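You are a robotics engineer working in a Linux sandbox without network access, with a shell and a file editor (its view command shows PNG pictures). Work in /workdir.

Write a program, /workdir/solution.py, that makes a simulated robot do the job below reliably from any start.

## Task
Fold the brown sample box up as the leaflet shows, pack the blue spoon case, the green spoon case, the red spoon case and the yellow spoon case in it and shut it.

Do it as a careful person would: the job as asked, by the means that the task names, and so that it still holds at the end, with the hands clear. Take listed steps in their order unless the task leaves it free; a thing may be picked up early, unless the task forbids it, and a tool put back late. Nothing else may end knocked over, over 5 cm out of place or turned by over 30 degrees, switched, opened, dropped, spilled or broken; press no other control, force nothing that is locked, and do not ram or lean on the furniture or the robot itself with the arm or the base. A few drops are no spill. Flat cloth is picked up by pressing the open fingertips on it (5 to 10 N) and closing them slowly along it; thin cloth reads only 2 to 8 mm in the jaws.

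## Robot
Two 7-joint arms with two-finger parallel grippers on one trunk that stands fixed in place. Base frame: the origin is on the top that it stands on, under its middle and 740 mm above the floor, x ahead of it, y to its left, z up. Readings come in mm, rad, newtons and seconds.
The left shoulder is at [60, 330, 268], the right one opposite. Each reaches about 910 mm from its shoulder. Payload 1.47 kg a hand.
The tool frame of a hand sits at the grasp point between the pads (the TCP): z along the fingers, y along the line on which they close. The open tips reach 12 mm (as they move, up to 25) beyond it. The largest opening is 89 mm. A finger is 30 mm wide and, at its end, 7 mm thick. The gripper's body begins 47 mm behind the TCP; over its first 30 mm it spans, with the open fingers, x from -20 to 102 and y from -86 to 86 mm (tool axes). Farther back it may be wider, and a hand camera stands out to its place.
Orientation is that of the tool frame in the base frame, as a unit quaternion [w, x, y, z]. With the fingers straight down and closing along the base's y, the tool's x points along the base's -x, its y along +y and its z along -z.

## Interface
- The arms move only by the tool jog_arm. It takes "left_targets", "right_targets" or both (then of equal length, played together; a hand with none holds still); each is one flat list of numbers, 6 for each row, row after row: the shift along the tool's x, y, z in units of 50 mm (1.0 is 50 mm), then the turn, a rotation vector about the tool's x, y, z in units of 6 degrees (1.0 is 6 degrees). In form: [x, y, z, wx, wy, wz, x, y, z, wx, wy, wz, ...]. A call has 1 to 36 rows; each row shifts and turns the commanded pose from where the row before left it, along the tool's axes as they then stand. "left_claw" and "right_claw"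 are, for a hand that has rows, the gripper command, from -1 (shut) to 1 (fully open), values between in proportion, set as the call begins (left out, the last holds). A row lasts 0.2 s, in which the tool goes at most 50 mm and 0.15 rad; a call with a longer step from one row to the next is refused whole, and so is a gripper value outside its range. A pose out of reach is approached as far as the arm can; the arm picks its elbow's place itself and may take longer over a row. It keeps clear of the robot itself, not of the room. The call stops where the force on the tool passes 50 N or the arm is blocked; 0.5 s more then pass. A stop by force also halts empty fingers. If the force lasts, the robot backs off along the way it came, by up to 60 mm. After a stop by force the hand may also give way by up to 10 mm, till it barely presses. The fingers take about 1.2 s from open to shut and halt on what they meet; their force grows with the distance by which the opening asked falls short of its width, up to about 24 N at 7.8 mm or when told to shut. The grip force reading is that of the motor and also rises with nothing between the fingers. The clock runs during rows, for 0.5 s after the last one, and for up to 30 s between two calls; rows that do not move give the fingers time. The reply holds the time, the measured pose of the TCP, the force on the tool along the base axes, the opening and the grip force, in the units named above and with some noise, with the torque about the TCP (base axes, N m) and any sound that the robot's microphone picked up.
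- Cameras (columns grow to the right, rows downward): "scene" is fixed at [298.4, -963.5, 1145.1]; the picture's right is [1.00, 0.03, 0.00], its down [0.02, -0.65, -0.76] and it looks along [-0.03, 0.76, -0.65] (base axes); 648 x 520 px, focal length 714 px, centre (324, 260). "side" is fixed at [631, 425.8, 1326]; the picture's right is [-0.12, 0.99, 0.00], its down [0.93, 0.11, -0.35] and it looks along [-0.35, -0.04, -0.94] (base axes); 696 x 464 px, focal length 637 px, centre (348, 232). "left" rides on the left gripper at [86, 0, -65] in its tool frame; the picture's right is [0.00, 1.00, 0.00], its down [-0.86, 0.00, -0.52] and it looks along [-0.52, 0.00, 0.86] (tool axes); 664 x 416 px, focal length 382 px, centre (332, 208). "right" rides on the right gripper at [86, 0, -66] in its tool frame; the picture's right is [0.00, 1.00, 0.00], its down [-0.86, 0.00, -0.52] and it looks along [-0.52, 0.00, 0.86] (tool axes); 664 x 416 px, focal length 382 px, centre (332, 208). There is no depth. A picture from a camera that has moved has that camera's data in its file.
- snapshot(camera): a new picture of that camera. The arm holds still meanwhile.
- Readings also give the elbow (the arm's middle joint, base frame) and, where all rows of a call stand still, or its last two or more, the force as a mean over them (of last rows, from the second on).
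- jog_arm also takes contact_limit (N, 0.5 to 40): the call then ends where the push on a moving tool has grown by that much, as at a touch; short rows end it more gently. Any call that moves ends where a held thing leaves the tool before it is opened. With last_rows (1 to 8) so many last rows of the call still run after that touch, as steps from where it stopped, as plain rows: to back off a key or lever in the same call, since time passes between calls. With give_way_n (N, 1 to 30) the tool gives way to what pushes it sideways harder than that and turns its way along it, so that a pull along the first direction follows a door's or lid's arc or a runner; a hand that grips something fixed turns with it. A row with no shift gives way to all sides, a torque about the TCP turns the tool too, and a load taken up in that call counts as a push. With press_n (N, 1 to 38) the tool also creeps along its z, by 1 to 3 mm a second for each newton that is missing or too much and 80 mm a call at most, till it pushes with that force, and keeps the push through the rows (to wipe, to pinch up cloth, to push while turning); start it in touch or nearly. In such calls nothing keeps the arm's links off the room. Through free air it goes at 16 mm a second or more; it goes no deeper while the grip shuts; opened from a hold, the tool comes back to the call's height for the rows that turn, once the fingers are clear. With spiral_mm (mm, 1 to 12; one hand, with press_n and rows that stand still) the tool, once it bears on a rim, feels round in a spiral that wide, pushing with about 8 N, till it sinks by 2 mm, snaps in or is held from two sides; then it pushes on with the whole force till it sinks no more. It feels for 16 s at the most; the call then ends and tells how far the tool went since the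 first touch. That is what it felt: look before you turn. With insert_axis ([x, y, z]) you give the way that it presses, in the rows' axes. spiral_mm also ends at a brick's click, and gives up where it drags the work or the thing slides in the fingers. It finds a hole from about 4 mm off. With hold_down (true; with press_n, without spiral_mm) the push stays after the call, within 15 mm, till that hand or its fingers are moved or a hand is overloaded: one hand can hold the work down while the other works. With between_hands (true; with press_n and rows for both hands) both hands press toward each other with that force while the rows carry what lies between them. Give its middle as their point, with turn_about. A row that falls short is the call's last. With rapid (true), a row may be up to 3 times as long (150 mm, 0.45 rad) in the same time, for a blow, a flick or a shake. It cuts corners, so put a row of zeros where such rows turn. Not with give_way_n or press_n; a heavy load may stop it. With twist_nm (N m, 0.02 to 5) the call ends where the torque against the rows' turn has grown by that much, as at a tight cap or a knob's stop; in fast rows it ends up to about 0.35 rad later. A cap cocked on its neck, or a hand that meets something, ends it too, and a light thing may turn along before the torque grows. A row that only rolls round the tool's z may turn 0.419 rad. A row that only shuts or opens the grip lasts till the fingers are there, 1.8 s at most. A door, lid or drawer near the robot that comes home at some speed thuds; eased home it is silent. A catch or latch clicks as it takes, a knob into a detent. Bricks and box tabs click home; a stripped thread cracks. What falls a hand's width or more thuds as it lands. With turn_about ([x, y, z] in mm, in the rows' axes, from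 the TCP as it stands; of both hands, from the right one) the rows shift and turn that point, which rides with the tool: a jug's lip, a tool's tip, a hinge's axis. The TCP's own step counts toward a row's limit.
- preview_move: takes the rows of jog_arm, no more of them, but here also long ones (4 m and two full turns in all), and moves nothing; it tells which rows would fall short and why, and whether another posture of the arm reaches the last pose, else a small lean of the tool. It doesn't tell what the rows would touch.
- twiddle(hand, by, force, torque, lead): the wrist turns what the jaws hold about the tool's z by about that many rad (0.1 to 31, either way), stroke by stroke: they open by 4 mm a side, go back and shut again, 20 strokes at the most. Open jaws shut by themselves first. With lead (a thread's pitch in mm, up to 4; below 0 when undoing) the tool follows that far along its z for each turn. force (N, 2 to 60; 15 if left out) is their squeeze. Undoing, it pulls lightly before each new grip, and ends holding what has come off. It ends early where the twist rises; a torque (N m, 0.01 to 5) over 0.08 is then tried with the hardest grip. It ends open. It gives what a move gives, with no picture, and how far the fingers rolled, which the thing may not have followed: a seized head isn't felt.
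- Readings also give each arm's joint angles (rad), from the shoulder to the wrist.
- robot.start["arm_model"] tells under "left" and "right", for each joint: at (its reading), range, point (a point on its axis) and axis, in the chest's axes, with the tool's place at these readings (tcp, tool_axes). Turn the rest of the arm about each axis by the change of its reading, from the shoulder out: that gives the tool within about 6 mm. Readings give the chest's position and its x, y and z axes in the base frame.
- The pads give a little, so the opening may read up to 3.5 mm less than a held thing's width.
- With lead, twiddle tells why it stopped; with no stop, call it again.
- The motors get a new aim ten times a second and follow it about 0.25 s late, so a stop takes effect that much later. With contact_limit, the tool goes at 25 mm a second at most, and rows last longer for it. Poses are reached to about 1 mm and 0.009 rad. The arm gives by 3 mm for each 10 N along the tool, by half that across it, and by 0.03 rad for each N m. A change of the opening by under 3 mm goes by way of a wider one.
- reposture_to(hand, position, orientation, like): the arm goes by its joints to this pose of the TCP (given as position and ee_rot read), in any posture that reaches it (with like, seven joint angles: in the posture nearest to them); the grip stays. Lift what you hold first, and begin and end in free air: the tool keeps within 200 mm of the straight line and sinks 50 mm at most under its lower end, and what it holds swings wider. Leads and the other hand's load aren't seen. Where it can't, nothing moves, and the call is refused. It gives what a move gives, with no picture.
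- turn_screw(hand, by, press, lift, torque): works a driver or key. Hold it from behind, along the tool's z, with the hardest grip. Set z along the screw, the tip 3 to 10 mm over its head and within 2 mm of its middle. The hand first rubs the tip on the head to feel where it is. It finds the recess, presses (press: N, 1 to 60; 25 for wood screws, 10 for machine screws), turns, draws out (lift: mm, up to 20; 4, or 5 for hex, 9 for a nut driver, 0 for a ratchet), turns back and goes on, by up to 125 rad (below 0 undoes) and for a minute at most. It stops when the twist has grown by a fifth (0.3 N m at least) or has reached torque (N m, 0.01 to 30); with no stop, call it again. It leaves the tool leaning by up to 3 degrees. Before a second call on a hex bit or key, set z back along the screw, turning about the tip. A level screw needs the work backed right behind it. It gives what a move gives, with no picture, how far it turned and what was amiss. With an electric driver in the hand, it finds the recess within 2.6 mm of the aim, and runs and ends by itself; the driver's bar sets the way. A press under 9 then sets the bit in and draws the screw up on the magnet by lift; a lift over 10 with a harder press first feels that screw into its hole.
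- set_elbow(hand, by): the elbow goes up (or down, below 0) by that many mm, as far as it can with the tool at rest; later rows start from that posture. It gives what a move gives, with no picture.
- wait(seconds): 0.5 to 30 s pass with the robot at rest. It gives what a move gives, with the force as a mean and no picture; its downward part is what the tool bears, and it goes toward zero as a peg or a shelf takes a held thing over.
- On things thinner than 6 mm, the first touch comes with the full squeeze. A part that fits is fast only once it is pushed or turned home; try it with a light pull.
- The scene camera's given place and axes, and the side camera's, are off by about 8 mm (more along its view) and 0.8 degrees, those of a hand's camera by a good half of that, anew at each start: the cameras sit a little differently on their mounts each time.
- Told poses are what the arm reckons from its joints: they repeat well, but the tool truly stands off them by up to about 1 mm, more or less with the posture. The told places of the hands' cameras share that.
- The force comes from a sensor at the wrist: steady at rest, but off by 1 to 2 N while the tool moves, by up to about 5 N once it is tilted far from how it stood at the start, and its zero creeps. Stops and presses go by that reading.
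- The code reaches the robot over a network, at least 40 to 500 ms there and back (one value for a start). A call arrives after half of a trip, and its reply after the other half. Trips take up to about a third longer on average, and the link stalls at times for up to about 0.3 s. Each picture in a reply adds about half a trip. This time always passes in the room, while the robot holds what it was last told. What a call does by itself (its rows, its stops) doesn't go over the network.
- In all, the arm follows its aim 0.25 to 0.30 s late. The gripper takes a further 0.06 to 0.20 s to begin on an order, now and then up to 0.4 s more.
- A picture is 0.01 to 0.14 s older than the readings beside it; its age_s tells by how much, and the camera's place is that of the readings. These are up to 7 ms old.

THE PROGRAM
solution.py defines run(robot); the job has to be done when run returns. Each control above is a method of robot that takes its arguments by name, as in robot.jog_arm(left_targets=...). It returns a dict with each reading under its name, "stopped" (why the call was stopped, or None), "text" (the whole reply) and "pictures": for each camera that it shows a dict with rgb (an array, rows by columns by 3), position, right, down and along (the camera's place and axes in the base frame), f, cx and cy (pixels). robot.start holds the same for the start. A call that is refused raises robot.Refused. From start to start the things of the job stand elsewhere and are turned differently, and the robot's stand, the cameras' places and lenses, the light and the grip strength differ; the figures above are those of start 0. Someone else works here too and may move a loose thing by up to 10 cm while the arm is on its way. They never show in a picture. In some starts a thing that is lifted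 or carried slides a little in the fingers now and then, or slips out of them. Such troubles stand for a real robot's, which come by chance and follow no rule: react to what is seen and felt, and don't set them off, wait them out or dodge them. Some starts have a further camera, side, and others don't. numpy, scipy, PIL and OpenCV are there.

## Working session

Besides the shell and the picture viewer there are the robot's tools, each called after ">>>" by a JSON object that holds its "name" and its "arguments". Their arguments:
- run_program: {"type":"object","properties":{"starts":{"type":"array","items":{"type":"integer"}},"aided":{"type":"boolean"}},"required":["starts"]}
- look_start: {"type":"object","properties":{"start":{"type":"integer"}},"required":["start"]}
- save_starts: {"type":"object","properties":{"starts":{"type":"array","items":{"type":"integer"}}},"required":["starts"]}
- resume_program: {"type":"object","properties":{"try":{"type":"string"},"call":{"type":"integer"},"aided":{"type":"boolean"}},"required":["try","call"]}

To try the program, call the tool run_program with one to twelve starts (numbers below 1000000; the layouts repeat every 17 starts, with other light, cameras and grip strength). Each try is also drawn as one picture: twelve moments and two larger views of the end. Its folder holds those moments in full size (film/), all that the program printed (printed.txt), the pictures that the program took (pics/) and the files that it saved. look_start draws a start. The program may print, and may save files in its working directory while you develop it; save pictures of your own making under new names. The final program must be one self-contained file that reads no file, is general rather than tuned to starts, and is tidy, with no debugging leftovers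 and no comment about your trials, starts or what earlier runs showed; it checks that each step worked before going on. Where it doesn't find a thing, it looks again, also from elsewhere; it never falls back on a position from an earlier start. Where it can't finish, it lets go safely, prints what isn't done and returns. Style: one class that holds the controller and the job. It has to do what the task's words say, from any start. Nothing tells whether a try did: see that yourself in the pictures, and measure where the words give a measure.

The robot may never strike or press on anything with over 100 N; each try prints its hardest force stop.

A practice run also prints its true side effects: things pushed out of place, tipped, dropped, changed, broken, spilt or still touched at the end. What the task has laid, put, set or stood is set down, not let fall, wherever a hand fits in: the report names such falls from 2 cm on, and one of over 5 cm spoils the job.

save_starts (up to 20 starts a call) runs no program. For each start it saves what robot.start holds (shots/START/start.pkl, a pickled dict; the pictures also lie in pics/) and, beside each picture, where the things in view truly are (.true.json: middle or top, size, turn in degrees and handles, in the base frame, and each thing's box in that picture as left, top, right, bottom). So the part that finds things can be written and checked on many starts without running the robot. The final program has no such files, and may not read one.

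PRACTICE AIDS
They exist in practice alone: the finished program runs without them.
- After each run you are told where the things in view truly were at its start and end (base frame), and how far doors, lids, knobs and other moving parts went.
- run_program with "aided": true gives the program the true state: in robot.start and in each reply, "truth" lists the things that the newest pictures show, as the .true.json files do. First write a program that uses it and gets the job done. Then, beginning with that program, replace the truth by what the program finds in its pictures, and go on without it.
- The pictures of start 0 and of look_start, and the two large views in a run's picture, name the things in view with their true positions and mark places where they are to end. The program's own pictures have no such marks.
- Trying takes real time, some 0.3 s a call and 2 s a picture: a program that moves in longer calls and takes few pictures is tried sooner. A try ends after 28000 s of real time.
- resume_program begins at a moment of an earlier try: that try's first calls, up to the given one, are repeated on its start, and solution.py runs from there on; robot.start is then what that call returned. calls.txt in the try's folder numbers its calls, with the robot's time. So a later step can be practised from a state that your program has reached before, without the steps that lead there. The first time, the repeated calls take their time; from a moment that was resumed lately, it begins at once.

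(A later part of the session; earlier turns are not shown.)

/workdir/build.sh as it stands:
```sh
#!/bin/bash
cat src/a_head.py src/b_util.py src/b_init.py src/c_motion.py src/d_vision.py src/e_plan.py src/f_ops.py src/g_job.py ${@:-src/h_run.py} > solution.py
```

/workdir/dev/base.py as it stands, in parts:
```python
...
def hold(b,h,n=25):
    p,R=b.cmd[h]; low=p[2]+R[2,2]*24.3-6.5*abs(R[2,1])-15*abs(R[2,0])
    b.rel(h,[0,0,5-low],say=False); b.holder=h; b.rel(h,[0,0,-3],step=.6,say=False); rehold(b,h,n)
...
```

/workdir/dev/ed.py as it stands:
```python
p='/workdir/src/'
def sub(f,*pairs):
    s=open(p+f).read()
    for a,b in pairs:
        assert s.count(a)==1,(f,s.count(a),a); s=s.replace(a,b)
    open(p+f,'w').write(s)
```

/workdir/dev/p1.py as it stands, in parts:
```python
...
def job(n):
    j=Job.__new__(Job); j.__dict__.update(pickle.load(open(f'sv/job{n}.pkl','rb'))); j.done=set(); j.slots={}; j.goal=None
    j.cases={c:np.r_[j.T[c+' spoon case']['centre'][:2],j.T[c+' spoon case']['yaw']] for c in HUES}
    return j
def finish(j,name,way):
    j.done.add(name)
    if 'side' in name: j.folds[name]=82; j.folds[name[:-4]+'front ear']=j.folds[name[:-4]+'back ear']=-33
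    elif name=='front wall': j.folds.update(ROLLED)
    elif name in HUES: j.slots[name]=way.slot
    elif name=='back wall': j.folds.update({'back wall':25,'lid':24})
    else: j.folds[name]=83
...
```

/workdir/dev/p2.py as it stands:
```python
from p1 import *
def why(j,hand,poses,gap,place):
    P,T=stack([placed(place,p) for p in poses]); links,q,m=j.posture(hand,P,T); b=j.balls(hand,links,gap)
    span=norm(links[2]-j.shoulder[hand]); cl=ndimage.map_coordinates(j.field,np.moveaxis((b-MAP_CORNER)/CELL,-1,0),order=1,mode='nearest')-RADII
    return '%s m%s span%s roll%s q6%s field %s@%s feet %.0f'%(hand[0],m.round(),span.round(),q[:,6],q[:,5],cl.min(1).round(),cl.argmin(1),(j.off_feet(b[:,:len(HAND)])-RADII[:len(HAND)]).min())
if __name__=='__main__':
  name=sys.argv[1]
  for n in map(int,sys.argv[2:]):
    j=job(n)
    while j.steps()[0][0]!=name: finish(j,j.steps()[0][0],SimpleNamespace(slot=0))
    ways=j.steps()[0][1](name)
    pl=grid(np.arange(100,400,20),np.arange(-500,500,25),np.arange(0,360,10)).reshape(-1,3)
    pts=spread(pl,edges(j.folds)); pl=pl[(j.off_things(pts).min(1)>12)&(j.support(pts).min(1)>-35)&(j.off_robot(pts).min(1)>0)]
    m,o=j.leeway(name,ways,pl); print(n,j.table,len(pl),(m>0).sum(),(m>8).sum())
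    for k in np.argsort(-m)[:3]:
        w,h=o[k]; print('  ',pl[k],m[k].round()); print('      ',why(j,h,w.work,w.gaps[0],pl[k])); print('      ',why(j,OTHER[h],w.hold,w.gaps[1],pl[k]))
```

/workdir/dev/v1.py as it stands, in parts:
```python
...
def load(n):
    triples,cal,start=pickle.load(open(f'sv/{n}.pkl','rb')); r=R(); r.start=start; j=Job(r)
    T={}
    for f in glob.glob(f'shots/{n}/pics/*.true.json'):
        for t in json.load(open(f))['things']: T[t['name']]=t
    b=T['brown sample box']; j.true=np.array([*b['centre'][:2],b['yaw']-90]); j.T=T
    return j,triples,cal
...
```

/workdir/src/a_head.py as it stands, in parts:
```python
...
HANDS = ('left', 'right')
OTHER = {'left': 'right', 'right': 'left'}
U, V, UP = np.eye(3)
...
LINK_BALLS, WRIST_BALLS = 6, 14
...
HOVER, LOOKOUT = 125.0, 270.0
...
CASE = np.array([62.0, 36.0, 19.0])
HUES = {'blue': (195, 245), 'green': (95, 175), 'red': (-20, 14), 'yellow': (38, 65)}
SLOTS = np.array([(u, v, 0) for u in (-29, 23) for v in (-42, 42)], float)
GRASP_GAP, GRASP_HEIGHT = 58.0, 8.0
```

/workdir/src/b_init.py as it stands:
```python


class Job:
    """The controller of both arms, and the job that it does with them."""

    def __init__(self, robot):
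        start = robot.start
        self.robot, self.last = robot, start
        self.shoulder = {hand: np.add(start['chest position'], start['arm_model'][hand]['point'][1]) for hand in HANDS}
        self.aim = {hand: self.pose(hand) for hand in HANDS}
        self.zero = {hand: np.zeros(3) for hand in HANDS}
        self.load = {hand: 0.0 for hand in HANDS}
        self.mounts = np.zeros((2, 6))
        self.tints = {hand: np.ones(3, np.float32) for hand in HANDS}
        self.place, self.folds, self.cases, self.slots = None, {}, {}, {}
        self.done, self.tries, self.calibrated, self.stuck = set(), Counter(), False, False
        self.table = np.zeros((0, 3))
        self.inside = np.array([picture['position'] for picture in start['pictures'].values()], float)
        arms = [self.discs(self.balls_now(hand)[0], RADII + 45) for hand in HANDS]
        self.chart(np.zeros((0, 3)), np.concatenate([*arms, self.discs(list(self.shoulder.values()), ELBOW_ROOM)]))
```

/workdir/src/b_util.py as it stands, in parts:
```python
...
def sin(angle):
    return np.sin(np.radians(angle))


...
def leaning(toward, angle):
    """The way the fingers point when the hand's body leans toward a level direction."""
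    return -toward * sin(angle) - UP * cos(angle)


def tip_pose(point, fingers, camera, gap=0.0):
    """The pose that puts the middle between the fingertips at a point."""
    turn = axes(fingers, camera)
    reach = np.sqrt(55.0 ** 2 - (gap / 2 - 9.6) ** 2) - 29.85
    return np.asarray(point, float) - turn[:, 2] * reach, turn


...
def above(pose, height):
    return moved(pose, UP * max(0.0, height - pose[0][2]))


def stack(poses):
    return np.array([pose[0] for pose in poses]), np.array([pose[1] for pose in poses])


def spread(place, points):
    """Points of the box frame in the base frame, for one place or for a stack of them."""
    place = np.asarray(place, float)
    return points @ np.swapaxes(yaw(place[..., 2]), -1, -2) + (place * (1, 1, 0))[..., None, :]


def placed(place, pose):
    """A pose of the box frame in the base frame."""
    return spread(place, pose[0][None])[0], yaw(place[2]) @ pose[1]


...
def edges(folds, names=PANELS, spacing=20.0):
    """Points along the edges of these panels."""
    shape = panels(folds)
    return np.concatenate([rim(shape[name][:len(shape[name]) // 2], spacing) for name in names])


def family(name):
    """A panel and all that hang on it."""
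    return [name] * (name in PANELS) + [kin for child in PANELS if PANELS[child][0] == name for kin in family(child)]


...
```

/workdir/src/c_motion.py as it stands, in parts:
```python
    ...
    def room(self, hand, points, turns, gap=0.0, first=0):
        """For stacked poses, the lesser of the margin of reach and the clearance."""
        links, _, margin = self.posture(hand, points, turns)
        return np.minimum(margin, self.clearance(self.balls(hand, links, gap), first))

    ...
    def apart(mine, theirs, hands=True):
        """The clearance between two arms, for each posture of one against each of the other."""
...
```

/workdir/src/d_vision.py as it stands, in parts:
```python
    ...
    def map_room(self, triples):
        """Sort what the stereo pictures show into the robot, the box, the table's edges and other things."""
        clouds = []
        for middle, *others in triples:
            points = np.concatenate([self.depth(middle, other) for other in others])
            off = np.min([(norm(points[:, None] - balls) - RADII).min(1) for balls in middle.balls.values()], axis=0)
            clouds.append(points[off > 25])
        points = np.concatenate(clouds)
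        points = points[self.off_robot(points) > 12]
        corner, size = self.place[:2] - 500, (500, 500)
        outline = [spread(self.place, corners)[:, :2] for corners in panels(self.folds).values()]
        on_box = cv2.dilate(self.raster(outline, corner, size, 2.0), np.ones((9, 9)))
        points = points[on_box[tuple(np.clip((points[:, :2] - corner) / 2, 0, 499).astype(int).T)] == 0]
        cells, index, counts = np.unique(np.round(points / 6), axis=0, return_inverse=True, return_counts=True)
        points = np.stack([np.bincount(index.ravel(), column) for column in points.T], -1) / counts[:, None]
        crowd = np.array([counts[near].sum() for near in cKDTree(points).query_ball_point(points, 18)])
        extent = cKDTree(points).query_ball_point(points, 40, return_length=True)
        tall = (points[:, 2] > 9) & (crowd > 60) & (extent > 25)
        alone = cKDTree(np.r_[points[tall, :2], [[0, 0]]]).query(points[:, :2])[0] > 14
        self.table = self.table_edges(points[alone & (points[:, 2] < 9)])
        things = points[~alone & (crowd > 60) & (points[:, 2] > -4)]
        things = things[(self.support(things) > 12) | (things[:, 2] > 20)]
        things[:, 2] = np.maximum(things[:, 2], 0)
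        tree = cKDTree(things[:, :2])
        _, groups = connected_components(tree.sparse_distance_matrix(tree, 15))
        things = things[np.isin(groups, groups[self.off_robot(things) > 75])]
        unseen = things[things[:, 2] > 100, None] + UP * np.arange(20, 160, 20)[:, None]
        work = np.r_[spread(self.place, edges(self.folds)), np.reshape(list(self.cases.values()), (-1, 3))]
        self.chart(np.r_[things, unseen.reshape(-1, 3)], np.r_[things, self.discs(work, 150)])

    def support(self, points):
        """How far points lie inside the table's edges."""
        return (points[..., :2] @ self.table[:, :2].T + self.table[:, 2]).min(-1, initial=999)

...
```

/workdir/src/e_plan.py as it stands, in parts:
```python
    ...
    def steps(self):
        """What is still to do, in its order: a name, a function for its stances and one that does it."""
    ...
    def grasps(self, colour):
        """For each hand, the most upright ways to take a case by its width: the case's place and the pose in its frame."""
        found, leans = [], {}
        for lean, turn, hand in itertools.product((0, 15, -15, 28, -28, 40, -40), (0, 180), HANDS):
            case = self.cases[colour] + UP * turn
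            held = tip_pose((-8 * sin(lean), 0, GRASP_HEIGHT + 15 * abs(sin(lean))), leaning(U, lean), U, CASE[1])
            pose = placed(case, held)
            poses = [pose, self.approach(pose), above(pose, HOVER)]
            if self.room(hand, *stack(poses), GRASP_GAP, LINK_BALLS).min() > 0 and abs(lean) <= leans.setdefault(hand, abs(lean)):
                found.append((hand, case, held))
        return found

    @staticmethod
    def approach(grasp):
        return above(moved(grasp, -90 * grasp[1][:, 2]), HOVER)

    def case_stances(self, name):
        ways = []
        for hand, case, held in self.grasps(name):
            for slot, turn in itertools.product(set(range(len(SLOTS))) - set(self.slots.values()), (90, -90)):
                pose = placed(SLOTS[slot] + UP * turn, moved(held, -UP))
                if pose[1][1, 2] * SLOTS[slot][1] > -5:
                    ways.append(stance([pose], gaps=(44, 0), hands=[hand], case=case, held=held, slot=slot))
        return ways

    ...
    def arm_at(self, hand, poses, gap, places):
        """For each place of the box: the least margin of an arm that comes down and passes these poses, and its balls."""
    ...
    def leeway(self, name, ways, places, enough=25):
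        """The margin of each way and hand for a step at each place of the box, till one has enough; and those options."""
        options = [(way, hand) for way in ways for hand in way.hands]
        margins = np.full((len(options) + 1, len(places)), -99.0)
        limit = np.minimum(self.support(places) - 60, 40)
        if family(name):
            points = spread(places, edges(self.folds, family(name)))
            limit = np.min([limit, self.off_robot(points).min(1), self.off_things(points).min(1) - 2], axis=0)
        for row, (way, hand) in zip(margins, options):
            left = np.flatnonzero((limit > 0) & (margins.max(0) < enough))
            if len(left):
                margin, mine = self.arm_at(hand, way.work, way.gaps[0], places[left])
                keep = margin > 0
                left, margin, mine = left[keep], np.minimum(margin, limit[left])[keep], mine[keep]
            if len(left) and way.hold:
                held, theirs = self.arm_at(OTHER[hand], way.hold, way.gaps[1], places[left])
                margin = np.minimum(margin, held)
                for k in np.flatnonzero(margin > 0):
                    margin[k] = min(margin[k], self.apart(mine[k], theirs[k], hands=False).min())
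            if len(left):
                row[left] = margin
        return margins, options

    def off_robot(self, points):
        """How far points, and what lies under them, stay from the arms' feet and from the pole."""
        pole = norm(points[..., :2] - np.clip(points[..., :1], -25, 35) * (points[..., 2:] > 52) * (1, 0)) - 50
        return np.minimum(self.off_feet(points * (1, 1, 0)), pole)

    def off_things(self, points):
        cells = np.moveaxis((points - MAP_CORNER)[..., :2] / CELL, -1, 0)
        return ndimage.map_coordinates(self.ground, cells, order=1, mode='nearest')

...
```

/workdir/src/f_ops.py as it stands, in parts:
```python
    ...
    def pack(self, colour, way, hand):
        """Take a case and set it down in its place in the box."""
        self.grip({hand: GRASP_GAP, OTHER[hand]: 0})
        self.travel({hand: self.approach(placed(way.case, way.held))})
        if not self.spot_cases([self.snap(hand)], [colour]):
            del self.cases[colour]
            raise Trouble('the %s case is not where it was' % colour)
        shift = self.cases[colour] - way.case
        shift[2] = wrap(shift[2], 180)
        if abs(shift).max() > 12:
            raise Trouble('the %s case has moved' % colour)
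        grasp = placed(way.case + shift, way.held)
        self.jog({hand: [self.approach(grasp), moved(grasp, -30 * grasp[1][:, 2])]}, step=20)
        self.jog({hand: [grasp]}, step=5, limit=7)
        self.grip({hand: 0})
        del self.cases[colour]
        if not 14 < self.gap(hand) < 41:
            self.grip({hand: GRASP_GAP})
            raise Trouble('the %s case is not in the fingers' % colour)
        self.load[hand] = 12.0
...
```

```bash
cd /workdir && ./build.sh && cd /workdir && (PYTHONDONTWRITEBYTECODE=1 timeout 250 python dev/p1.py 0 1 2 3 & PYTHONDONTWRITEBYTECODE=1 timeout 250 python dev/p1.py 4 5 8 9; wait)
```

```text
0 >r10(270,-94,52) LSr17 RSl40 LFEr24 LBEr14 RFEl40 RBEl10 >l15(270,-244,-78) FWr12 LWr11 RWl21 Fl22 Bl40 Gl40 >l5(270,-144,-98) Rr29 there is no place for the box where the yellow can be reached 15s
1 >r12(249,-16,60) LSr23 RSl24 LFEr21 LBEr21 RFEl20 >r10(249,209,80) RBEr9 FWl14 LWl9 >r3(299,184,90) RWl22 Fr22 Bl40 Gl40 Rl38 Yl7 there is no place for the box where the back wall can be reached 19s
2 >r19(177,54,-75) >r7(252,179,-35) LSr39 RSl17 LFEr40 LBEr18 RFEl22 >r7(252,104,-95) RBEl23 FWr29 >l16(252,-271,-85) LWl11 RWl9 Fl22 Br23 Gr13 >l6(252,-146,-85) Rr30 >r3(252,-96,-85) Yr31 there is no place for the box where the back wall can be reached 33s
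3 >r4(240,-91,48) LSr20 RSl23 LFEr18 >r5(290,-41,78) LBEr40 RFEl40 RBEr10 FWl8 >r3(315,-16,68) LWr15 RWl17 >r4(315,-16,88) Fr22 Br23 Gr23 Rr23 Yr23 there is no place for the box where the back wall can be reached 20s
4 >r3(203,77,-1) LSr18 >r13(253,-98,89) RSl15 LFEl28 LBEr27 >r6(253,2,89) RFEl18 RBEr11 FWl8 >r3(253,27,69) LWr13 >r4(253,102,89) RWl16 Fr21 Br37 Gr37 there is no place for the box where the red can be reached 21s
5 >r4(240,-113,48) LSr26 RSl22 LFEr24 >r3(265,-63,68) LBEr40 RFEl40 RBEl13 >l17(290,-238,-92) FWr26 LWr25 >l3(290,-213,-72) RWl20 Fl22 Bl40 Gr40 Rr40 Yl40 there is no place for the box where the back wall can be reached 18s
8 >r10(114,38,-86) >r11(239,238,-26) LSr35 RSl9 LFEr35 LBEr9 RFEl18 >r8(214,113,-96) RBEl24 FWr1 >r24(214,88,84) LWl18 >r4(139,138,114) RWr9 >r5(239,188,74) Fr22 Br40 Gr40 Rr40 Yr40 there is no place for the box where the back wall can be reached 28s
9 >l11(182,-68,-99) >r10(207,157,-39) LSr10 RSl9 LFEr24 >r10(232,-18,-99) LBEl10 RFEr27 RBEr11 >r4(257,57,-89) FWr27 >r23(157,132,111) LWl9 RWr10 >r4(232,157,81) Fr22 Br40 Gr40 Rr40 Yr40 there is no place for the box where the back wall can be reached 25s
```

```bash
cd /workdir && cat > dev/p4.py <<'E'
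from p2 import *
n=int(sys.argv[1]); name=sys.argv[2]; j=job(n)
while j.steps()[0][0]!=name: finish(j,j.steps()[0][0],SimpleNamespace(slot=len(j.slots)))
ways=j.steps()[0][1](name)
for pl in eval(sys.argv[3]):
    pl=np.array(pl,float); M,O=j.leeway(name,ways,pl[None],99); print(pl,M[:,0])
    if family(name):
        p=spread(pl,edges(j.folds,family(name))); print('limit',j.off_robot(p).min(),j.off_things(p).min(),j.support(pl))
    for w,h in O[:int(sys.argv[4])]:
        print('   ',j.arm_at(h,w.work,w.gaps[0],pl[None])[0],why(j,h,[above(w.work[0],HOVER),*w.work],w.gaps[0],pl))
        if w.hold: print('      ',j.arm_at(OTHER[h],w.hold,w.gaps[1],pl[None])[0],why(j,OTHER[h],[above(w.hold[0],HOVER),*w.hold],w.gaps[1],pl))
E
python dev/p4.py 3 'back wall' '[(315,-16,88)]' 8
```

```text
[315. -16.  88.] [-99.  -99.  -99.  -99.  -99.   -0.9 -99.   -0.9 -99. ]
limit 115.25283482567687 117.30823638323565 83.0
    [-81.4] l m[ 52.  62.   6. -81.  13.  81.] span[580. 570. 407. 713. 619. 457.] roll[-2.  -2.  -2.8 -1.9 -2.  -2.1] q6[1.2 1.  0.4 1.9 1.7 1.1] field [102.  97. 124.  70.  89. 137.]@[20 20 18 20 20 18] feet 76
       [76.6] r m[77. 77.] span[395. 381.] roll[-2.1 -2.1] q6[0.8 0.6] field [125.  80.]@[0 4] feet 235
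    [-99.] r m[ 1. -3. 80. 50. -4. 44.] span[206. 179. 339. 200. 198. 288.] roll[-2.9 -2.9 -2.1  2.2  2.9 -2.5] q6[0.8 0.4 1.3 0.7 0.8 0.8] field [  5.  98. 136. 105.  14.  78.]@[20 20 20 15 20 20] feet 76
       [55.6] l m[56. 56.] span[323. 307.] roll[-2.3 -2.3] q6[0.8 0.5] field [106.  80.]@[17  4] feet 235
    [-81.4] l m[ 52.  62.   6. -81.  13.  81.] span[580. 570. 407. 713. 619. 457.] roll[-2.  -2.  -2.8 -1.9 -2.  -2.1] q6[1.2 1.  0.4 1.9 1.7 1.1] field [102.  97. 124.  70.  89. 137.]@[20 20 18 20 20 18] feet 76
       [80.5] r m[150. 103.] span[395. 381.] roll[1. 1.] q6[0.8 0.6] field [125.  80.]@[1 5] feet 266
    [-99.] r m[ 1. -3. 80. 50. -4. 44.] span[206. 179. 339. 200. 198. 288.] roll[-2.9 -2.9 -2.1  2.2  2.9 -2.5] q6[0.8 0.4 1.3 0.7 0.8 0.8] field [  5.  98. 136. 105.  14.  78.]@[20 20 20 15 20 20] feet 76
       [80.5] l m[143.  84.] span[323. 307.] roll[0.8 0.8] q6[0.8 0.5] field [106.  80.]@[17  5] feet 266
    [-81.4] l m[ 52.  62.  57. -81.  13. 175.] span[580. 570. 407. 713. 619. 457.] roll[1.2 1.2 0.3 1.2 1.2 1.1] q6[1.2 1.  0.4 1.9 1.7 1.1] field [ 88.  88. 103.  70.  89. 109.]@[12 12 12 20 20 12] feet 130
       [76.6] r m[77. 77.] span[395. 381.] roll[-2.1 -2.1] q6[0.8 0.6] field [125.  80.]@[0 4] feet 235
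    [4.5] r m[ 56.  29. 186.  50.  48. 138.] span[206. 179. 339. 200. 198. 288.] roll[ 0.3  0.2  1.  -0.9 -0.2  0.7] q6[0.8 0.4 1.3 0.7 0.8 0.8] field [  5.  88. 103.  79.  14.  78.]@[20 12 12 12 20 20] feet 130
       [55.6] l m[56. 56.] span[323. 307.] roll[-2.3 -2.3] q6[0.8 0.5] field [106.  80.]@[17  4] feet 235
    [-81.4] l m[ 52.  62.  57. -81.  13. 175.] span[580. 570. 407. 713. 619. 457.] roll[1.2 1.2 0.3 1.2 1.2 1.1] q6[1.2 1.  0.4 1.9 1.7 1.1] field [ 88.  88. 103.  70.  89. 109.]@[12 12 12 20 20 12] feet 130
       [80.5] r m[150. 103.] span[395. 381.] roll[1. 1.] q6[0.8 0.6] field [125.  80.]@[1 5] feet 266
    [4.5] r m[ 56.  29. 186.  50.  48. 138.] span[206. 179. 339. 200. 198. 288.] roll[ 0.3  0.2  1.  -0.9 -0.2  0.7] q6[0.8 0.4 1.3 0.7 0.8 0.8] field [  5.  88. 103.  79.  14.  78.]@[20 12 12 12 20 20] feet 130
       [80.5] l m[143.  84.] span[323. 307.] roll[0.8 0.8] q6[0.8 0.5] field [106.  80.]@[17  5] feet 266
```

```bash
cd /workdir && python - <<'E'
import sys; sys.path.insert(0,'dev')
from ed import sub
sub('e_plan.py',("""                    margin[k] = min(margin[k], self.apart(mine[k], theirs[k], hands=False).min())
""","""                    apart = self.apart(mine[k], theirs[k], hands=False)
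                    margin[k] = min(margin[k], apart[:2, 0].min(), apart[:, 1:].min())
"""))
E
./build.sh; cat > dev/p5.py <<'E'
from p2 import *
for n in map(int,sys.argv[1:]):
    j=job(n)
    for c in HUES:
        print(n,c,j.cases[c],[(h,int(case[2]),round(float(np.degrees(np.arcsin(-held[1][0,2]))))) for h,case,held in j.grasps(c)])
E
python dev/p5.py 0 4 3 5 6 7
```

```text
0 blue [264. 371.  82.] [('left', 82, 15), ('right', 82, -15), ('left', 262, -15)]
0 green [282. 467.  77.] [('left', 77, 0), ('left', 257, 0), ('right', 77, -40)]
0 red [191. 384.  75.] [('right', 75, -15)]
0 yellow [209. 481.  81.] []
4 blue [251. 322.  89.] [('right', 89, 0), ('right', 269, 0), ('left', 89, 28), ('left', 269, 28), ('left', 89, -28), ('left', 269, -28)]
4 green [257. 419.  84.] [('right', 264, 28), ('right', 84, -28)]
4 red [177. 326.  82.] []
4 yellow [183. 424.  88.] [('right', 88, -15)]
3 blue [252. 225.  89.] [('right', 89, 0), ('right', 269, 0), ('left', 269, 15), ('left', 89, -15)]
3 green [259. 323.  84.] [('right', 84, 0), ('left', 84, 28), ('left', 264, 28), ('left', 84, -28), ('left', 264, -28)]
3 red [178. 231.  82.] [('right', 82, 0), ('left', 262, 28), ('left', 82, -28)]
3 yellow [185. 329.  88.] [('right', 88, 0), ('left', 88, -40), ('left', 268, -40)]
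5 blue [265. 235.  98.] [('left', 98, 0), ('right', 98, 0), ('left', 278, 0), ('right', 278, 0)]
5 green [256. 333.  93.] [('right', 93, 0), ('right', 273, 0), ('left', 93, 28), ('left', 273, 28), ('left', 93, -28), ('left', 273, -28)]
5 red [191. 228.  91.] [('right', 91, 0), ('right', 271, 0), ('left', 271, 28), ('left', 91, -28)]
5 yellow [182. 326.  97.] [('right', 97, 0), ('right', 277, 0), ('left', 97, -40)]
6 blue [ 286.  330. -159.] [('right', -159, 0), ('right', 21, 0), ('left', 21, 15)]
6 green [ 193.  300. -164.] [('right', 16, 0), ('left', 16, 28)]
6 red [ 309.  260. -166.] [('left', -166, 0), ('right', -166, 0), ('left', 14, 0), ('right', 14, 0)]
6 yellow [ 216.  230. -160.] [('right', -160, 0), ('right', 20, 0), ('left', 20, 28), ('left', -160, -28)]
7 blue [272. 220.  90.] [('left', 90, 0), ('right', 90, 0), ('left', 270, 0), ('right', 270, 0)]
7 green [277. 318.  85.] [('right', 85, 0), ('left', 85, 15), ('left', 265, -15)]
7 red [198. 223.  83.] [('right', 83, 0), ('left', 263, 28), ('left', 83, -28)]
7 yellow [203. 321.  89.] [('right', 89, 0), ('left', 89, -40), ('left', 269, -40)]
```

```bash
cd /workdir && cat > dev/p5.py <<'E'
from p2 import *
n=int(sys.argv[1]); c=sys.argv[2]; j=job(n)
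for lean,turn,hand in itertools.product((0,15,-15,28,-28,40,-40),(0,180),HANDS):
    case=j.cases[c]+UP*turn
    held=tip_pose((-8 * sin(lean), 0, GRASP_HEIGHT + 15 * abs(sin(lean))), leaning(U, lean), U, CASE[1])
    pose=placed(case,held); poses=[pose,j.approach(pose),above(pose,HOVER)]
    r=j.room(hand,*stack(poses),GRASP_GAP,LINK_BALLS)
    if r.min()>-25: print(lean,turn,r,why(j,hand,poses,GRASP_GAP,(0,0,0)))
E
python dev/p5.py 0 yellow; echo; python dev/p5.py 4 red; python dev/p1.py 0 4 >/dev/null
```

```text
0 0 [-13.4   2.9   2.9] l m[-13.  21.  21.] span[137. 171. 171.] roll[0.6 0.6 0.6] q6[0.5 1.  1. ] field [-5.  3.  3.]@[ 1 12 12] feet 92
0 180 [-13.4  15.3  15.3] l m[-13.  21.  21.] span[137. 171. 171.] roll[-2.5 -2.5 -2.5] q6[0.5 1.  1. ] field [-5. 15. 15.]@[ 0 20 20] feet 57
15 0 [-14.7  -9.3   5.5] l m[49. 96. 77.] span[199. 246. 227.] roll[0.3 0.4 0.4] q6[0.7 1.1 1.1] field [-15.  -9.   6.]@[15 13 14] feet 117
-15 180 [-14.7  -9.3   5.5] l m[11. 14. 17.] span[199. 246. 227.] roll[-2.8 -2.8 -2.7] q6[0.7 1.1 1.1] field [-15.  -9.   6.]@[15 13 14] feet 74
28 0 [-13.4 -20.7 -13.5] l m[105. 162. 126.] span[255. 312. 276.] roll[0.2 0.3 0.3] q6[0.9 1.2 1.3] field [-13. -21. -14.]@[13  6 13] feet 125
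28 180 [-19.9 -19.5 -20.3] r m[-20. -19. -20.] span[636. 593. 635.] roll[3.1 3.1 3.1] q6[0.6 0.5 0.7] field [-3. 43. 35.]@[ 0 19 20] feet 12
-28 0 [-3.7 11.6 -3. ] r m[-4. 39. -3.] span[636. 593. 635.] roll[-0. -0. -0.] q6[0.6 0.5 0.7] field [-3. 43. 31.]@[ 1 19 12] feet 12
-28 180 [-13.4 -20.7 -13.5] l m[-1.  2.  6.] span[255. 312. 276.] roll[-2.9 -2.9 -2.8] q6[0.9 1.2 1.3] field [-13. -21. -14.]@[13  7 13] feet 94
40 0 [-13.5 -14.2 -22.3] l m[155. 218. 168.] span[305. 371. 318.] roll[0.2 0.2 0.2] q6[1.1 1.4 1.4] field [-14. -14. -22.]@[16 15  8] feet 126
40 180 [-14.  -11.4 -16.8] r m[-14. -11. -17.] span[604. 539. 597.] roll[3.  3.  3.1] q6[0.2 0.1 0.3] field [-7. 36. 38.]@[12 19 20] feet 11
-40 0 [ 9.1 -2.4 11.5] r m[ 9. -2. 35.] span[604. 539. 597.] roll[-0.1 -0.1 -0.1] q6[0.2 0.1 0.3] field [-2. 36. 38.]@[ 1 19 20] feet 11
-40 180 [-13.5 -14.2 -22.3] l m[-7. -3. -0.] span[305. 371. 318.] roll[-3.  -2.9 -2.9] q6[1.1 1.4 1.4] field [-14. -14. -22.]@[16 15  9] feet 115

0 0 [-0.8 -0.8 -0.8] r m[42. 33. 33.] span[590. 599. 599.] roll[-0. -0. -0.] q6[1.  1.2 1.2] field [-7. 38. 38.]@[ 1 19 19] feet -1
0 180 [-20.5 -20.5 -20.5] r m[-20. -20. -20.] span[590. 599. 599.] roll[3.1 3.1 3.1] q6[1.  1.2 1.2] field [-7. 38. 38.]@[ 0 19 19] feet -1
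15 180 [-18.5 -18.7 -19. ] r m[-19. -19. -19.] span[525. 507. 530.] roll[3.1 3.1 3.1] q6[0.5 0.6 0.7] field [-4. 44. 39.]@[ 0 18 19] feet -2
-15 0 [-1.8  2.7 -1.8] r m[ 88. 117. 102.] span[525. 507. 530.] roll[-0.1 -0.1 -0.1] q6[0.5 0.6 0.7] field [-4. 44. 39.]@[ 1 18 19] feet -2
28 180 [ -8.2 -12.6 -14.7] r m[ -8. -13. -15.] span[479. 435. 477.] roll[3. 3. 3.] q6[0.1 0.2 0.3] field [-2. 38. 40.]@[ 0 18 18] feet -0
-28 0 [-7.5 18.1 -0.4] r m[-7. 21. 37.] span[479. 435. 477.] roll[-0.2 -0.1 -0.1] q6[0.1 0.2 0.3] field [-2. 38. 40.]@[ 1 18 18] feet -0
40 0 [-6.9 -7.  13.3] l m[ 8. 76. 29.] span[158. 226. 179.] roll[0.3 0.3 0.4] q6[1.  1.4 1.5] field [-7. -7. 14.]@[12 16 15] feet 13
40 180 [-12.   35.8   2.2] l m[-12.  56.  10.] span[138. 206. 160.] roll[-0.3 -0.4 -0.5] q6[1.  1.4 1.5] field [-1. 82. 76.]@[0 0 1] feet 2
-40 0 [-12.   12.    2.2] l m[-12.  12.  10.] span[138. 206. 160.] roll[2.8 2.8 2.6] q6[1.  1.4 1.5] field [-1. 82. 76.]@[1 1 0] feet 2
-40 180 [ 2.5 -7.  13.3] l m[ 2.  8. 19.] span[158. 226. 179.] roll[-2.9 -2.8 -2.7] q6[1.  1.4 1.5] field [-3. -7. 14.]@[ 0 16 15] feet 13
```

View /workdir/v/plan0.png

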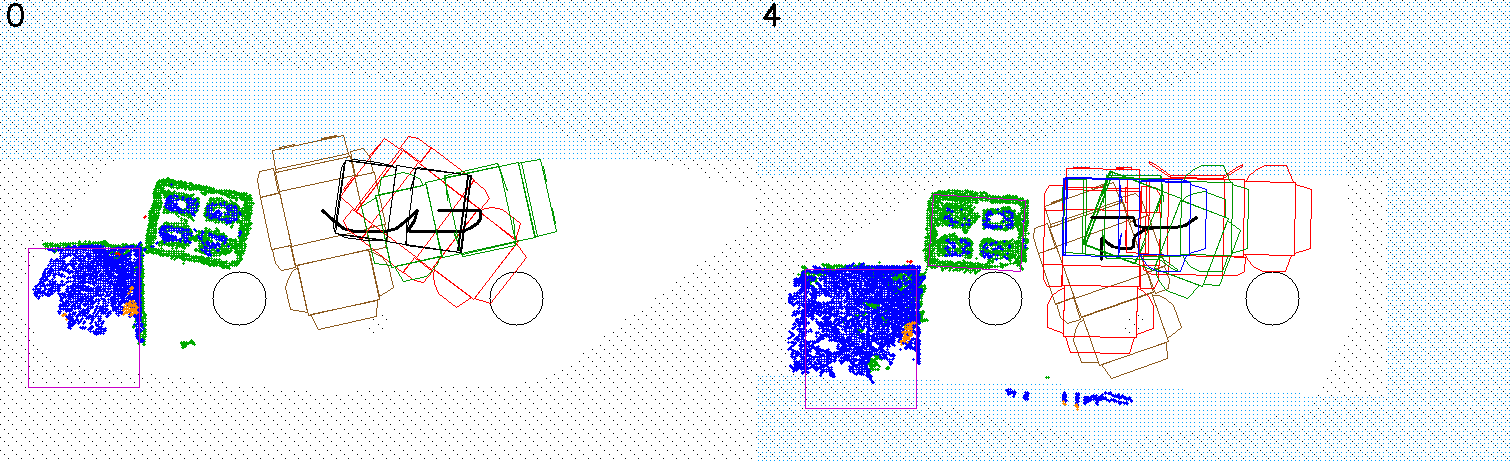

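```bash
cd /workdir && python - <<'E'
import sys; sys.path.insert(0,'dev')
from ed import sub
sub('e_plan.py',("""        found, leans = [], {}
        for lean, turn, hand in itertools.product((0, 15, -15, 28, -28, 40, -40), (0, 180), HANDS):
            case = self.cases[colour] + UP * turn
            held = tip_pose((-8 * sin(lean), 0, GRASP_HEIGHT + 15 * abs(sin(lean))), leaning(U, lean), U, CASE[1])
            pose = placed(case, held)
            poses = [pose, self.approach(pose), above(pose, HOVER)]
            if self.room(hand, *stack(poses), GRASP_GAP, LINK_BALLS).min() > 0 and abs(lean) <= leans.setdefault(hand, abs(lean)):
                found.append((hand, case, held))
        return found
""","""        found, least = [], {}
        for lean, tilt, turn, hand in itertools.product((0, 15, -15, 28, -28, 40, -40), (0, 8, -8), (0, 180), HANDS):
            case, tips = self.cases[colour] + UP * turn, (-8 * sin(lean), 0, GRASP_HEIGHT + 15 * abs(sin(lean)))
            held, taken = (tip_pose(tips, leaning(U, lean) + V * sin(a), U, CASE[1]) for a in (0, tilt))
            pose, slant = placed(case, taken), abs(lean) + abs(tilt)
            room = self.room(hand, *stack([pose, self.approach(pose), above(pose, HOVER)]), GRASP_GAP, LINK_BALLS)
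            if room.min() > 0 and slant <= least.setdefault(hand, slant):
                found.append((hand, case, taken, held))
        return found
"""),
("for hand, case, held in self.grasps(name):","for hand, case, taken, held in self.grasps(name):"),
("case=case, held=held, slot=slot","case=case, taken=taken, slot=slot"))
sub('f_ops.py',("self.approach(placed(way.case, way.held))","self.approach(placed(way.case, way.taken))"),("placed(way.case + shift, way.held)","placed(way.case + shift, way.taken)"))
sub('a_head.py',("GRASP_GAP, GRASP_HEIGHT = 58.0, 8.0","GRASP_GAP, GRASP_HEIGHT = 52.0, 8.0"))
sub('d_vision.py',("things = points[~alone & (crowd > 60) & (points[:, 2] > -4)]","things = points[tall | ~alone & (crowd > 60) & (abs(points[:, 2] - 8) < 12)]"))
E
./build.sh; (python dev/v3.py 0 1 2 3 4 5 & python dev/v3.py 6 7 8 9 10 11; wait);  (timeout 280 python dev/p1.py 0 1 2 3 4 5 & timeout 280 python dev/p1.py 6 7 8 9 10 11; wait)
```

```text
6 0.93 [-0.   0.8 -0. ] [-1.3  2.7 -1.4] [-1.3  2.  -0.6] [ 1.8 -1.4 -0.7] None 3 2.8s
7 0.87 [-0.5  0.1  0.1] [-1.4 -3.   1.5] [-1.4 -0.3  0.6] [-0.4  1.7  0.3] [-0.5  1.7  0.9] 3 2.9s
8 0.94 [0.3 0.7 0.1] [-0.7  1.3 -0.4] None [-1.6  2.2 -0.5] None 3 2.3s
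9 0.80 [ 0.   1.3 -0. ] [-0.5  0.7  1. ] None [-1.2  2.2  0.7] [0.2 0.6 0.1] 4 2.9s
10 0.88 [-0.6  0.7 -0.4] None None [-2.8  2.4  1.5] [-2.8  2.   2. ] 3 3.2s
11 0.77 [ 0.4 -0.1  0.4] None None None None 3 3.7s
0 0.67 [0.5 1.2 0.3] None [2.6 0.2 0.6] [2.6 0.6 0.2] [ 2.5 -0.1  0.4] 1 2.4s
1 0.96 [-0.8  0.6  0.6] [ 1.4  0.7 -1.1] None [ 0.6  2.7 -2. ] [ 0.3  2.2 -0.4] 2 3.1s
2 0.82 [-0.5 -0.   0. ] None None [ 0.2 -0.7 -1.3] None 3 2.9s
3 0.97 [-1.3 -0.2  0.6] [ 0.  -2.4  0.9] [-1.5  1.6  0.1] [-3.6 -0.1  0.3] [-1.7 -0.3  0.1] 2 2.5s
4 0.88 [-0.2  0.6  0.1] None None None [-2.1  0.3  0.4] 4 3.3s
5 0.69 [-1.   0.1 -0.5] [-2.2 -1.8  0.6] [-2.2  0.3  0.6] [-2.8  0.6 -1.1] None 2 2.9s
0 >r10(270,-94,52) LSr17 RSl40 LFEl35 LBEr14 RFEl40 RBEl10 >l15(270,-244,-78) FWr17 LWr11 RWr21 Fl33 Bl40 Gl40 Rl40 Yl40 >l4(320,-169,-88) BWl18 Ll18 13s
1 >r12(249,-16,60) LSr23 RSl24 LFEl40 LBEr21 RFEl20 >r3(274,-16,80) RBEr14 FWl13 LWr13 RWl3 >r8(299,159,90) Fr34 Bl40 Gl40 Rl40 Yl21 BWr25 Lr28 14s
2 >r5(252,-296,-75) >r13(327,-271,45) LSr28 RSl21 LFEr30 LBEr25 RFEl40 >r9(327,-221,-25) RBEl30 FWr21 >l18(227,-171,145) LWl17 RWr20 Fr11 Br40 Gr40 >l8(327,-246,75) Rr34 Yr3 BWr25 Lr24 21s
3 >r4(240,-91,48) LSr20 RSl23 LFEl31 >l16(290,-191,-92) LBEl27 RFEr38 RBEr9 FWr12 LWl23 >l4(290,-241,-72) >r3(290,-291,-72) RWr15 Fl20 Bl40 Gl40 Rr39 >r6(315,-166,-92) Yl23 BWl21 Ll17 18s
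4 >r3(203,77,-1) LSr18 >r15(253,-148,89) RSl11 LFEr17 LBEr37 RFEl19 >r8(253,2,89) RBEr11 FWl8 >r3(253,27,69) LWr13 >r4(253,102,89) RWl16 Fr21 Br37 Gl37 Rr37 Yl37 BWr8 >r2(278,102,89) Lr12 22s
5 >r4(240,-88,48) LSr19 RSl24 LFEl30 >r3(265,-63,68) LBEr40 RFEl40 RBEl13 >l16(265,-263,-82) FWr17 LWl12 RWr8 Fl20 Bl40 Gl40 Rl40 Yr2 >l4(315,-188,-92) BWl13 Ll14 15s
6 >r7(239,-51,53) LSr20 RSl18 LFEl35 LBEr15 RFEl40 >r5(314,-26,83) RBEr13 FWl14 >r4(289,24,73) LWr11 RWl12 >r3(289,49,93) Fr33 Br40 Gr40 Rl40 Yr40 BWr25 Lr19 16s
7 >r7(254,-91,57) LSr23 RSl15 LFEl40 LBEr11 RFEl40 RBEl10 >l15(304,-241,-83) FWr34 LWr22 >l2(279,-216,-73) RWr23 Fl40 Bl40 Gr40 Rr40 Yl40 >l18(304,-16,97) BWr25 Lr22 12s
8 >r10(114,38,-86) >r11(239,238,-26) LSr35 RSl9 LFEr35 LBEr9 RFEl18 >r8(214,113,-96) RBEl25 FWr1 >r24(214,88,84) LWl18 >r4(139,138,114) RWr9 >r12(214,-137,114) Fr30 Br40 Gr40 Rr40 >r3(214,-87,114) Yr40 BWr25 >r27(39,163,-6) Ll24 26s
9 >l11(182,-68,-99) >r10(207,157,-39) LSr10 RSl9 LFEr24 >r14(232,-168,-89) LBEl14 RFEr17 RBEr12 >l5(157,-118,-49) FWl27 >l5(257,-43,-89) LWr10 RWl11 Fl3 Br40 Gr40 Rr40 Yr40 >r4(257,-118,-89) BWl23 >r25(257,7,91) Lr2 26s
10 >r4(239,-47,52) LSr17 RSl20 LFEl34 LBEr15 RFEl40 >r4(289,-22,82) RBEr25 FWl21 >l18(239,-97,-88) LWr9 RWl14 Fl12 Br40 Gl40 Rr40 Yr40 >l4(314,-172,-88) BWl24 Ll23 16s
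11 LSr22 >r9(272,-66,84) RSl18 LFEl40 LBEr40 RFEl20 >r19(297,-116,-86) RBEl19 FWr12 LWl20 >r19(322,134,84) RWl16 Fr16 Br16 Gl16 Rr16 Yl16 BWr16 Lr10 13s
```

```bash
cd /workdir && sed -n 1,60p dev/base.py | cut -c1-220; grep -n "def truth" -A14 dev/base.py | cut -c1-220; python - <<'E'
import json
d=json.load(open('/workdir/shots/0/pics/000_side.true.json')); print(d.keys())
for t in d['things']: print({k:(v if k!='parts' else len(v)) for k,v in t.items()})
E
ls runs | tail -5; ls runs/$(ls runs | tail -1); head -5 runs/$(ls runs | tail -1)/calls.txt | cut -c1-200
```

```text
import numpy as np, cv2, time
from scipy.spatial.transform import Rotation as Rot, Slerp
from PIL import Image
np.set_printoptions(precision=1, suppress=True, linewidth=200)

def unit(v):
    v=np.asarray(v,float); return v/np.linalg.norm(v)
def quat_R(q): return Rot.from_quat([q[1],q[2],q[3],q[0]]).as_matrix()
def R_quat(R):
    q=Rot.from_matrix(R).as_quat(); return [float(q[3]),float(q[0]),float(q[1]),float(q[2])]
def rot(axis,deg): return Rot.from_rotvec(unit(axis)*np.radians(deg)).as_matrix()
def frame(z,x):
    z=unit(z); x=np.asarray(x,float); x=unit(x-z*(x@z)); return np.column_stack([x,np.cross(z,x),z])
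DOWN=np.array([[-1.,0,0],[0,1,0],[0,0,-1]])
class B:
    def __init__(s,robot):
        s.r=robot; s.last=robot.start; s.model=robot.start.get('arm_model') or MODEL; s.cmd={h:s.pose(h) for h in ('left','right')}
    def pose(s,h): return np.array(s.last[h+'_position'],float), quat_R(s.last[h+'_ee_rot'])
    def F(s,h): return np.array(s.last[h+'_ft_force'])
    def W(s,u,v,z): return s.O+s.Rb@[u,v,0]+[0,0,z]
    def tip(s,pt,z,x,L=24.3,dy=0,dx=0):
        R=s.Rb@frame(z,x); return s.W(*pt)-R@[dx,dy,L],R
    def rows(s,h,wps,step=45,turn=0.14):
        p,R=s.cmd[h]; out=[]
        for q,Q in wps:
            q=np.asarray(q,float); Q=R if Q is None else Q
            rv=Rot.from_matrix(R.T@Q).as_rotvec()
            n=max(1,int(np.ceil(max(np.linalg.norm(q-p)/step,np.linalg.norm(rv)/turn))))
            d=(q-p)/n; dR=Rot.from_rotvec(rv/n).as_matrix()
            for i in range(n):
                out.append(list(R.T@d/50)+list(np.degrees(rv/n)/6)); R=R@dR
            p=q;R=Q
        return out,(p,R)
    def go(s,h,wps,claw=None,step=45,turn=0.14,say=True,still=0,**kw):
        rows,end=s.rows(h,wps,step,turn); rows+=[[0]*6]*still
        while rows:
            a={h+'_targets':[float(x) for r in rows[:36] for x in r]}; rows=rows[36:]
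            if claw is not None: a[h+'_claw']=claw
            o='left' if h=='right' else 'right'
            if getattr(s,'holder',None)==o: a[o+'_targets']=[0.]*len(a[h+'_targets'])
            s.last=s.r.jog_arm(**a,**kw)
            if s.last['stopped']: break
        s.cmd[h]=end
        o='left' if h=='right' else 'right'
        if getattr(s,'holder',None)!=o: s.cmd[o]=s.pose(o)
        if s.last['stopped'] or 'press_n' in kw or 'give_way_n' in kw: s.cmd[h]=s.pose(h)
        err=s.pose(h)[0]-end[0]
        if say or s.last['stopped']:
            print(h[0],s.Rb.T@(s.pose(h)[0]-s.O),'err',s.Rb.T@err,'F',s.Rb.T@s.F(h),'gap',s.last[h+'_finger_gap'],'H%.0f'%s.F(o)[2],(s.last['stopped'] or '')[:14])
        return s.last
    def rel(s,h,d,**kw):
        return s.go(h,[(s.cmd[h][0]+s.Rb@np.array(d,float),s.cmd[h][1])],**kw)
    def claw(s,h,c,n=6): return s.go(h,[s.cmd[h]],claw=c,still=n)
    def snap(s,c,name=None):
        o=s.r.snapshot(camera=c); p=o['pictures'][c]
        if name: Image.fromarray(p['rgb']).save(name+'.png')
        return o
def sd(a): return np.sin(np.radians(a))
def cd(a): return np.cos(np.radians(a))
SH={'left front ear':'LFE','right front ear':'RFE','left back ear':'LBE','right back ear':'RBE','left side':'LS','right side':'RS','front wall':'FW','wall top':'WT','inner wall':'IW','back wall':'BW','lid':'LID','lid fla
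61:def truth(b,cams=('scene',),tag=''):
62-    T={}
63-    for c in cams:
64-        o=b.r.snapshot(camera=c)
65-        for t in o['truth']: T[t['name']]=t
66-    bx=T.get('brown sample box')
67-    s=' '.join(f"{SH[n[17:]]}={t['now']:.0f}" for n,t in T.items() if 'now' in t and n[17:] in SH and abs(t['now'])>0.5)
68-    if bx:
69-        a=np.radians(bx['yaw']-90); b.O=np.array([bx['centre'][0],bx['centre'][1],0.]); b.Rb=rot([0,0,1],bx['yaw']-90)
70-        print('  T',tag,bx['centre'],bx['yaw'],'tilt',bx['tilt'],s)
71-    b.T=T
72-    return T
73-def tipz(gap): return -30.7+np.sqrt(55.**2-(gap/2-9.6)**2)+0.85
74-def cl(gap): return float(np.clip(gap/44.4-1,-1,1))
75-def skew(a): return np.array([[0,-a[2],a[1]],[a[2],0,-a[0]],[-a[1],a[0],0]])
dict_keys(['time_s', 'things'])
{'name': 'brown sample box', 'centre': [269.0, 130.0, 2.0], 'size': [183.0, 133.0, 3.0], 'yaw': 102.0, 'tilt': 0, 'foot_top_z': [0.0, 3.0], 'box': [184, 242, 273, 310]}
{'name': 'blue spoon case', 'centre': [264.0, 371.0, 14.0], 'size': [62.0, 36.0, 19.0], 'yaw': 82.0, 'tilt': 0, 'foot_top_z': [4.0, 23.0], 'box': [323, 273, 355, 297]}
{'name': 'brown sample box inside', 'top': [267.0, 130.0, 3.0], 'size': [156.0, 96.0], 'yaw': 102.0}
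{'name': 'green spoon case', 'centre': [282.0, 467.0, 14.0], 'size': [62.0, 36.0, 19.0], 'yaw': 77.0, 'tilt': 0, 'foot_top_z': [4.0, 23.0], 'box': [368, 285, 400, 311]}
{'name': 'red spoon case', 'centre': [191.0, 384.0, 14.0], 'size': [62.0, 36.0, 19.0], 'yaw': 75.0, 'tilt': 0, 'foot_top_z': [4.0, 23.0], 'box': [334, 240, 366, 266]}
{'name': 'yellow spoon case', 'centre': [209.0, 481.0, 14.0], 'size': [62.0, 36.0, 19.0], 'yaw': 81.0, 'tilt': 0, 'foot_top_z': [4.0, 23.0], 'box': [378, 254, 409, 278]}
{'name': 'brown sample box left front ear', 'centre': [384.0, 38.0, 2.0], 'handles': [[404.0, 52.0, 2.0]], 'moves': 'turns', 'axis': [0.22, -0.98, 0.0], 'pivot': [355.0, 31.0, 2.0], 'now': -0.0, 'shut_open': [90.0, 0.0], 'box': [164, 308, 185, 338]}
{'name': 'brown sample box front wall', 'centre': [357.0, 150.0, 2.0], 'moves': 'turns', 'axis': [0.22, -0.98, 0.0], 'pivot': [334.0, 145.0, 2.0], 'now': -0.0, 'shut_open': [90.0, 0.0], 'box': [185, 301, 275, 333]}
{'name': 'brown sample box wall top', 'centre': [383.0, 156.0, 2.0], 'moves': 'turns', 'axis': [0.22, -0.98, 0.0], 'pivot': [380.0, 155.0, 2.0], 'now': -0.0, 'shut_open': [90.0, 0.0], 'box': [187, 324, 273, 335]}
{'name': 'brown sample box inner wall', 'centre': [409.0, 161.0, 2.0], 'handles': [[424.0, 165.0, 2.0]], 'moves': 'turns', 'axis': [0.22, -0.98, 0.0], 'pivot': [386.0, 156.0, 2.0], 'now': -0.0, 'shut_open': [90.0, 0.0], 'box': [187, 327, 273, 357]}
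{'name': 'brown sample box left side', 'centre': [293.0, 18.0, 2.0], 'moves': 'turns', 'axis': [-0.98, -0.22, 0.0], 'pivot': [288.0, 41.0, 2.0], 'now': 0.0, 'shut_open': [90.0, 0.0], 'box': [163, 251, 186, 311]}
{'name': 'blue t-shirt', 'centre': [19.0, 701.0, 22.0], 'corners': [[149.0, 571.0, 11.0], [152.0, 829.0, 14.0], [-145.0, 828.0, 6.0], [-115.0, 575.0, 5.0]], 'top_z': 73.0, 'own_corners': [[-140.0, 810.0, 40.0], [129.0, 801.0, 34.0], [176.0, 678.0, 20.0], [-119.0, 655.0, 36.0]], 'lies_open': 0.23, 'neck': [54.0, 576.0, 44.0], 'box': [439, 126, 563, 263]}
{'name': 'laundry basket', 'centre': [15.0, 700.0, 25.0], 'size': [265.0, 330.0, 50.0], 'yaw': 90.0, 'tilt': 0, 'foot_top_z': [0.0, 50.0], 'box': [435, 116, 564, 272]}
{'name': 'brown sample box left back ear', 'centre': [206.0, -1.0, 2.0], 'handles': [[184.0, 4.0, 2.0]], 'moves': 'turns', 'axis': [-0.22, 0.98, 0.0], 'pivot': [232.0, 4.0, 2.0], 'now': 0.0, 'shut_open': [90.0, 0.0], 'box': [164, 228, 184, 253]}
{'name': 'brown sample box right front ear', 'centre': [334.0, 263.0, 2.0], 'handles': [[357.0, 263.0, 2.0]], 'moves': 'turns', 'axis': [0.22, -0.98, 0.0], 'pivot': [305.0, 257.0, 2.0], 'now': -0.0, 'shut_open': [90.0, 0.0], 'box': [274, 298, 295, 328]}
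{'name': 'brown sample box back wall', 'centre': [180.0, 111.0, 2.0], 'moves': 'turns', 'axis': [-0.22, 0.98, 0.0], 'pivot': [204.0, 116.0, 2.0], 'now': -0.0, 'shut_open': [90.0, 0.0], 'box': [185, 222, 269, 250]}
042_start6
042_start7
042_start8
042_start9
043_start10
calls.txt
film
film.png
pics
printed.txt
solution.py
1 6.6 s reposture_to
2 7.9 s jog_arm
3 11.1 s jog_arm
4 13.6 s jog_arm
5 15.5 s jog_arm
```

```bash
cd /workdir && cat runs/042_start6/calls.txt | head -20; ls runs/042_start6 runs/042_start6/pics | head -20; du -sh runs; df -h /workdir | tail -1; grep -n "^SH=" dev/base.py | cut -c200-600
```

```text
1 2.2 s jog_arm
2 4.5 s reposture_to
3 4.6 s snapshot
4 6.7 s jog_arm
5 6.8 s snapshot
6 8.1 s jog_arm
7 8.2 s snapshot
8 11.3 s reposture_to
9 11.4 s snapshot
10 12.8 s jog_arm
11 12.9 s snapshot
12 14.2 s jog_arm
13 14.3 s snapshot
14 18.4 s reposture_to
15 18.5 s snapshot
16 19.8 s jog_arm
17 19.9 s snapshot
18 21.2 s jog_arm
19 21.3 s snapshot
20 23.3 s reposture_to
runs/042_start6:
calls.txt
film
film.png
pics
printed.txt
solution.py
survey.pkl

runs/042_start6/pics:
000_left.json
000_left.png
000_right.json
000_right.png
000_scene.json
000_scene.png
000_side.json
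000_side.png
003_right.json
003_right.png
983M	runs
/dev/vda        252G  3.0G   79G   4% /
BW','lid':'LID','lid flap':'FL','left lid wing':'LW','right lid wing':'RW'}
```

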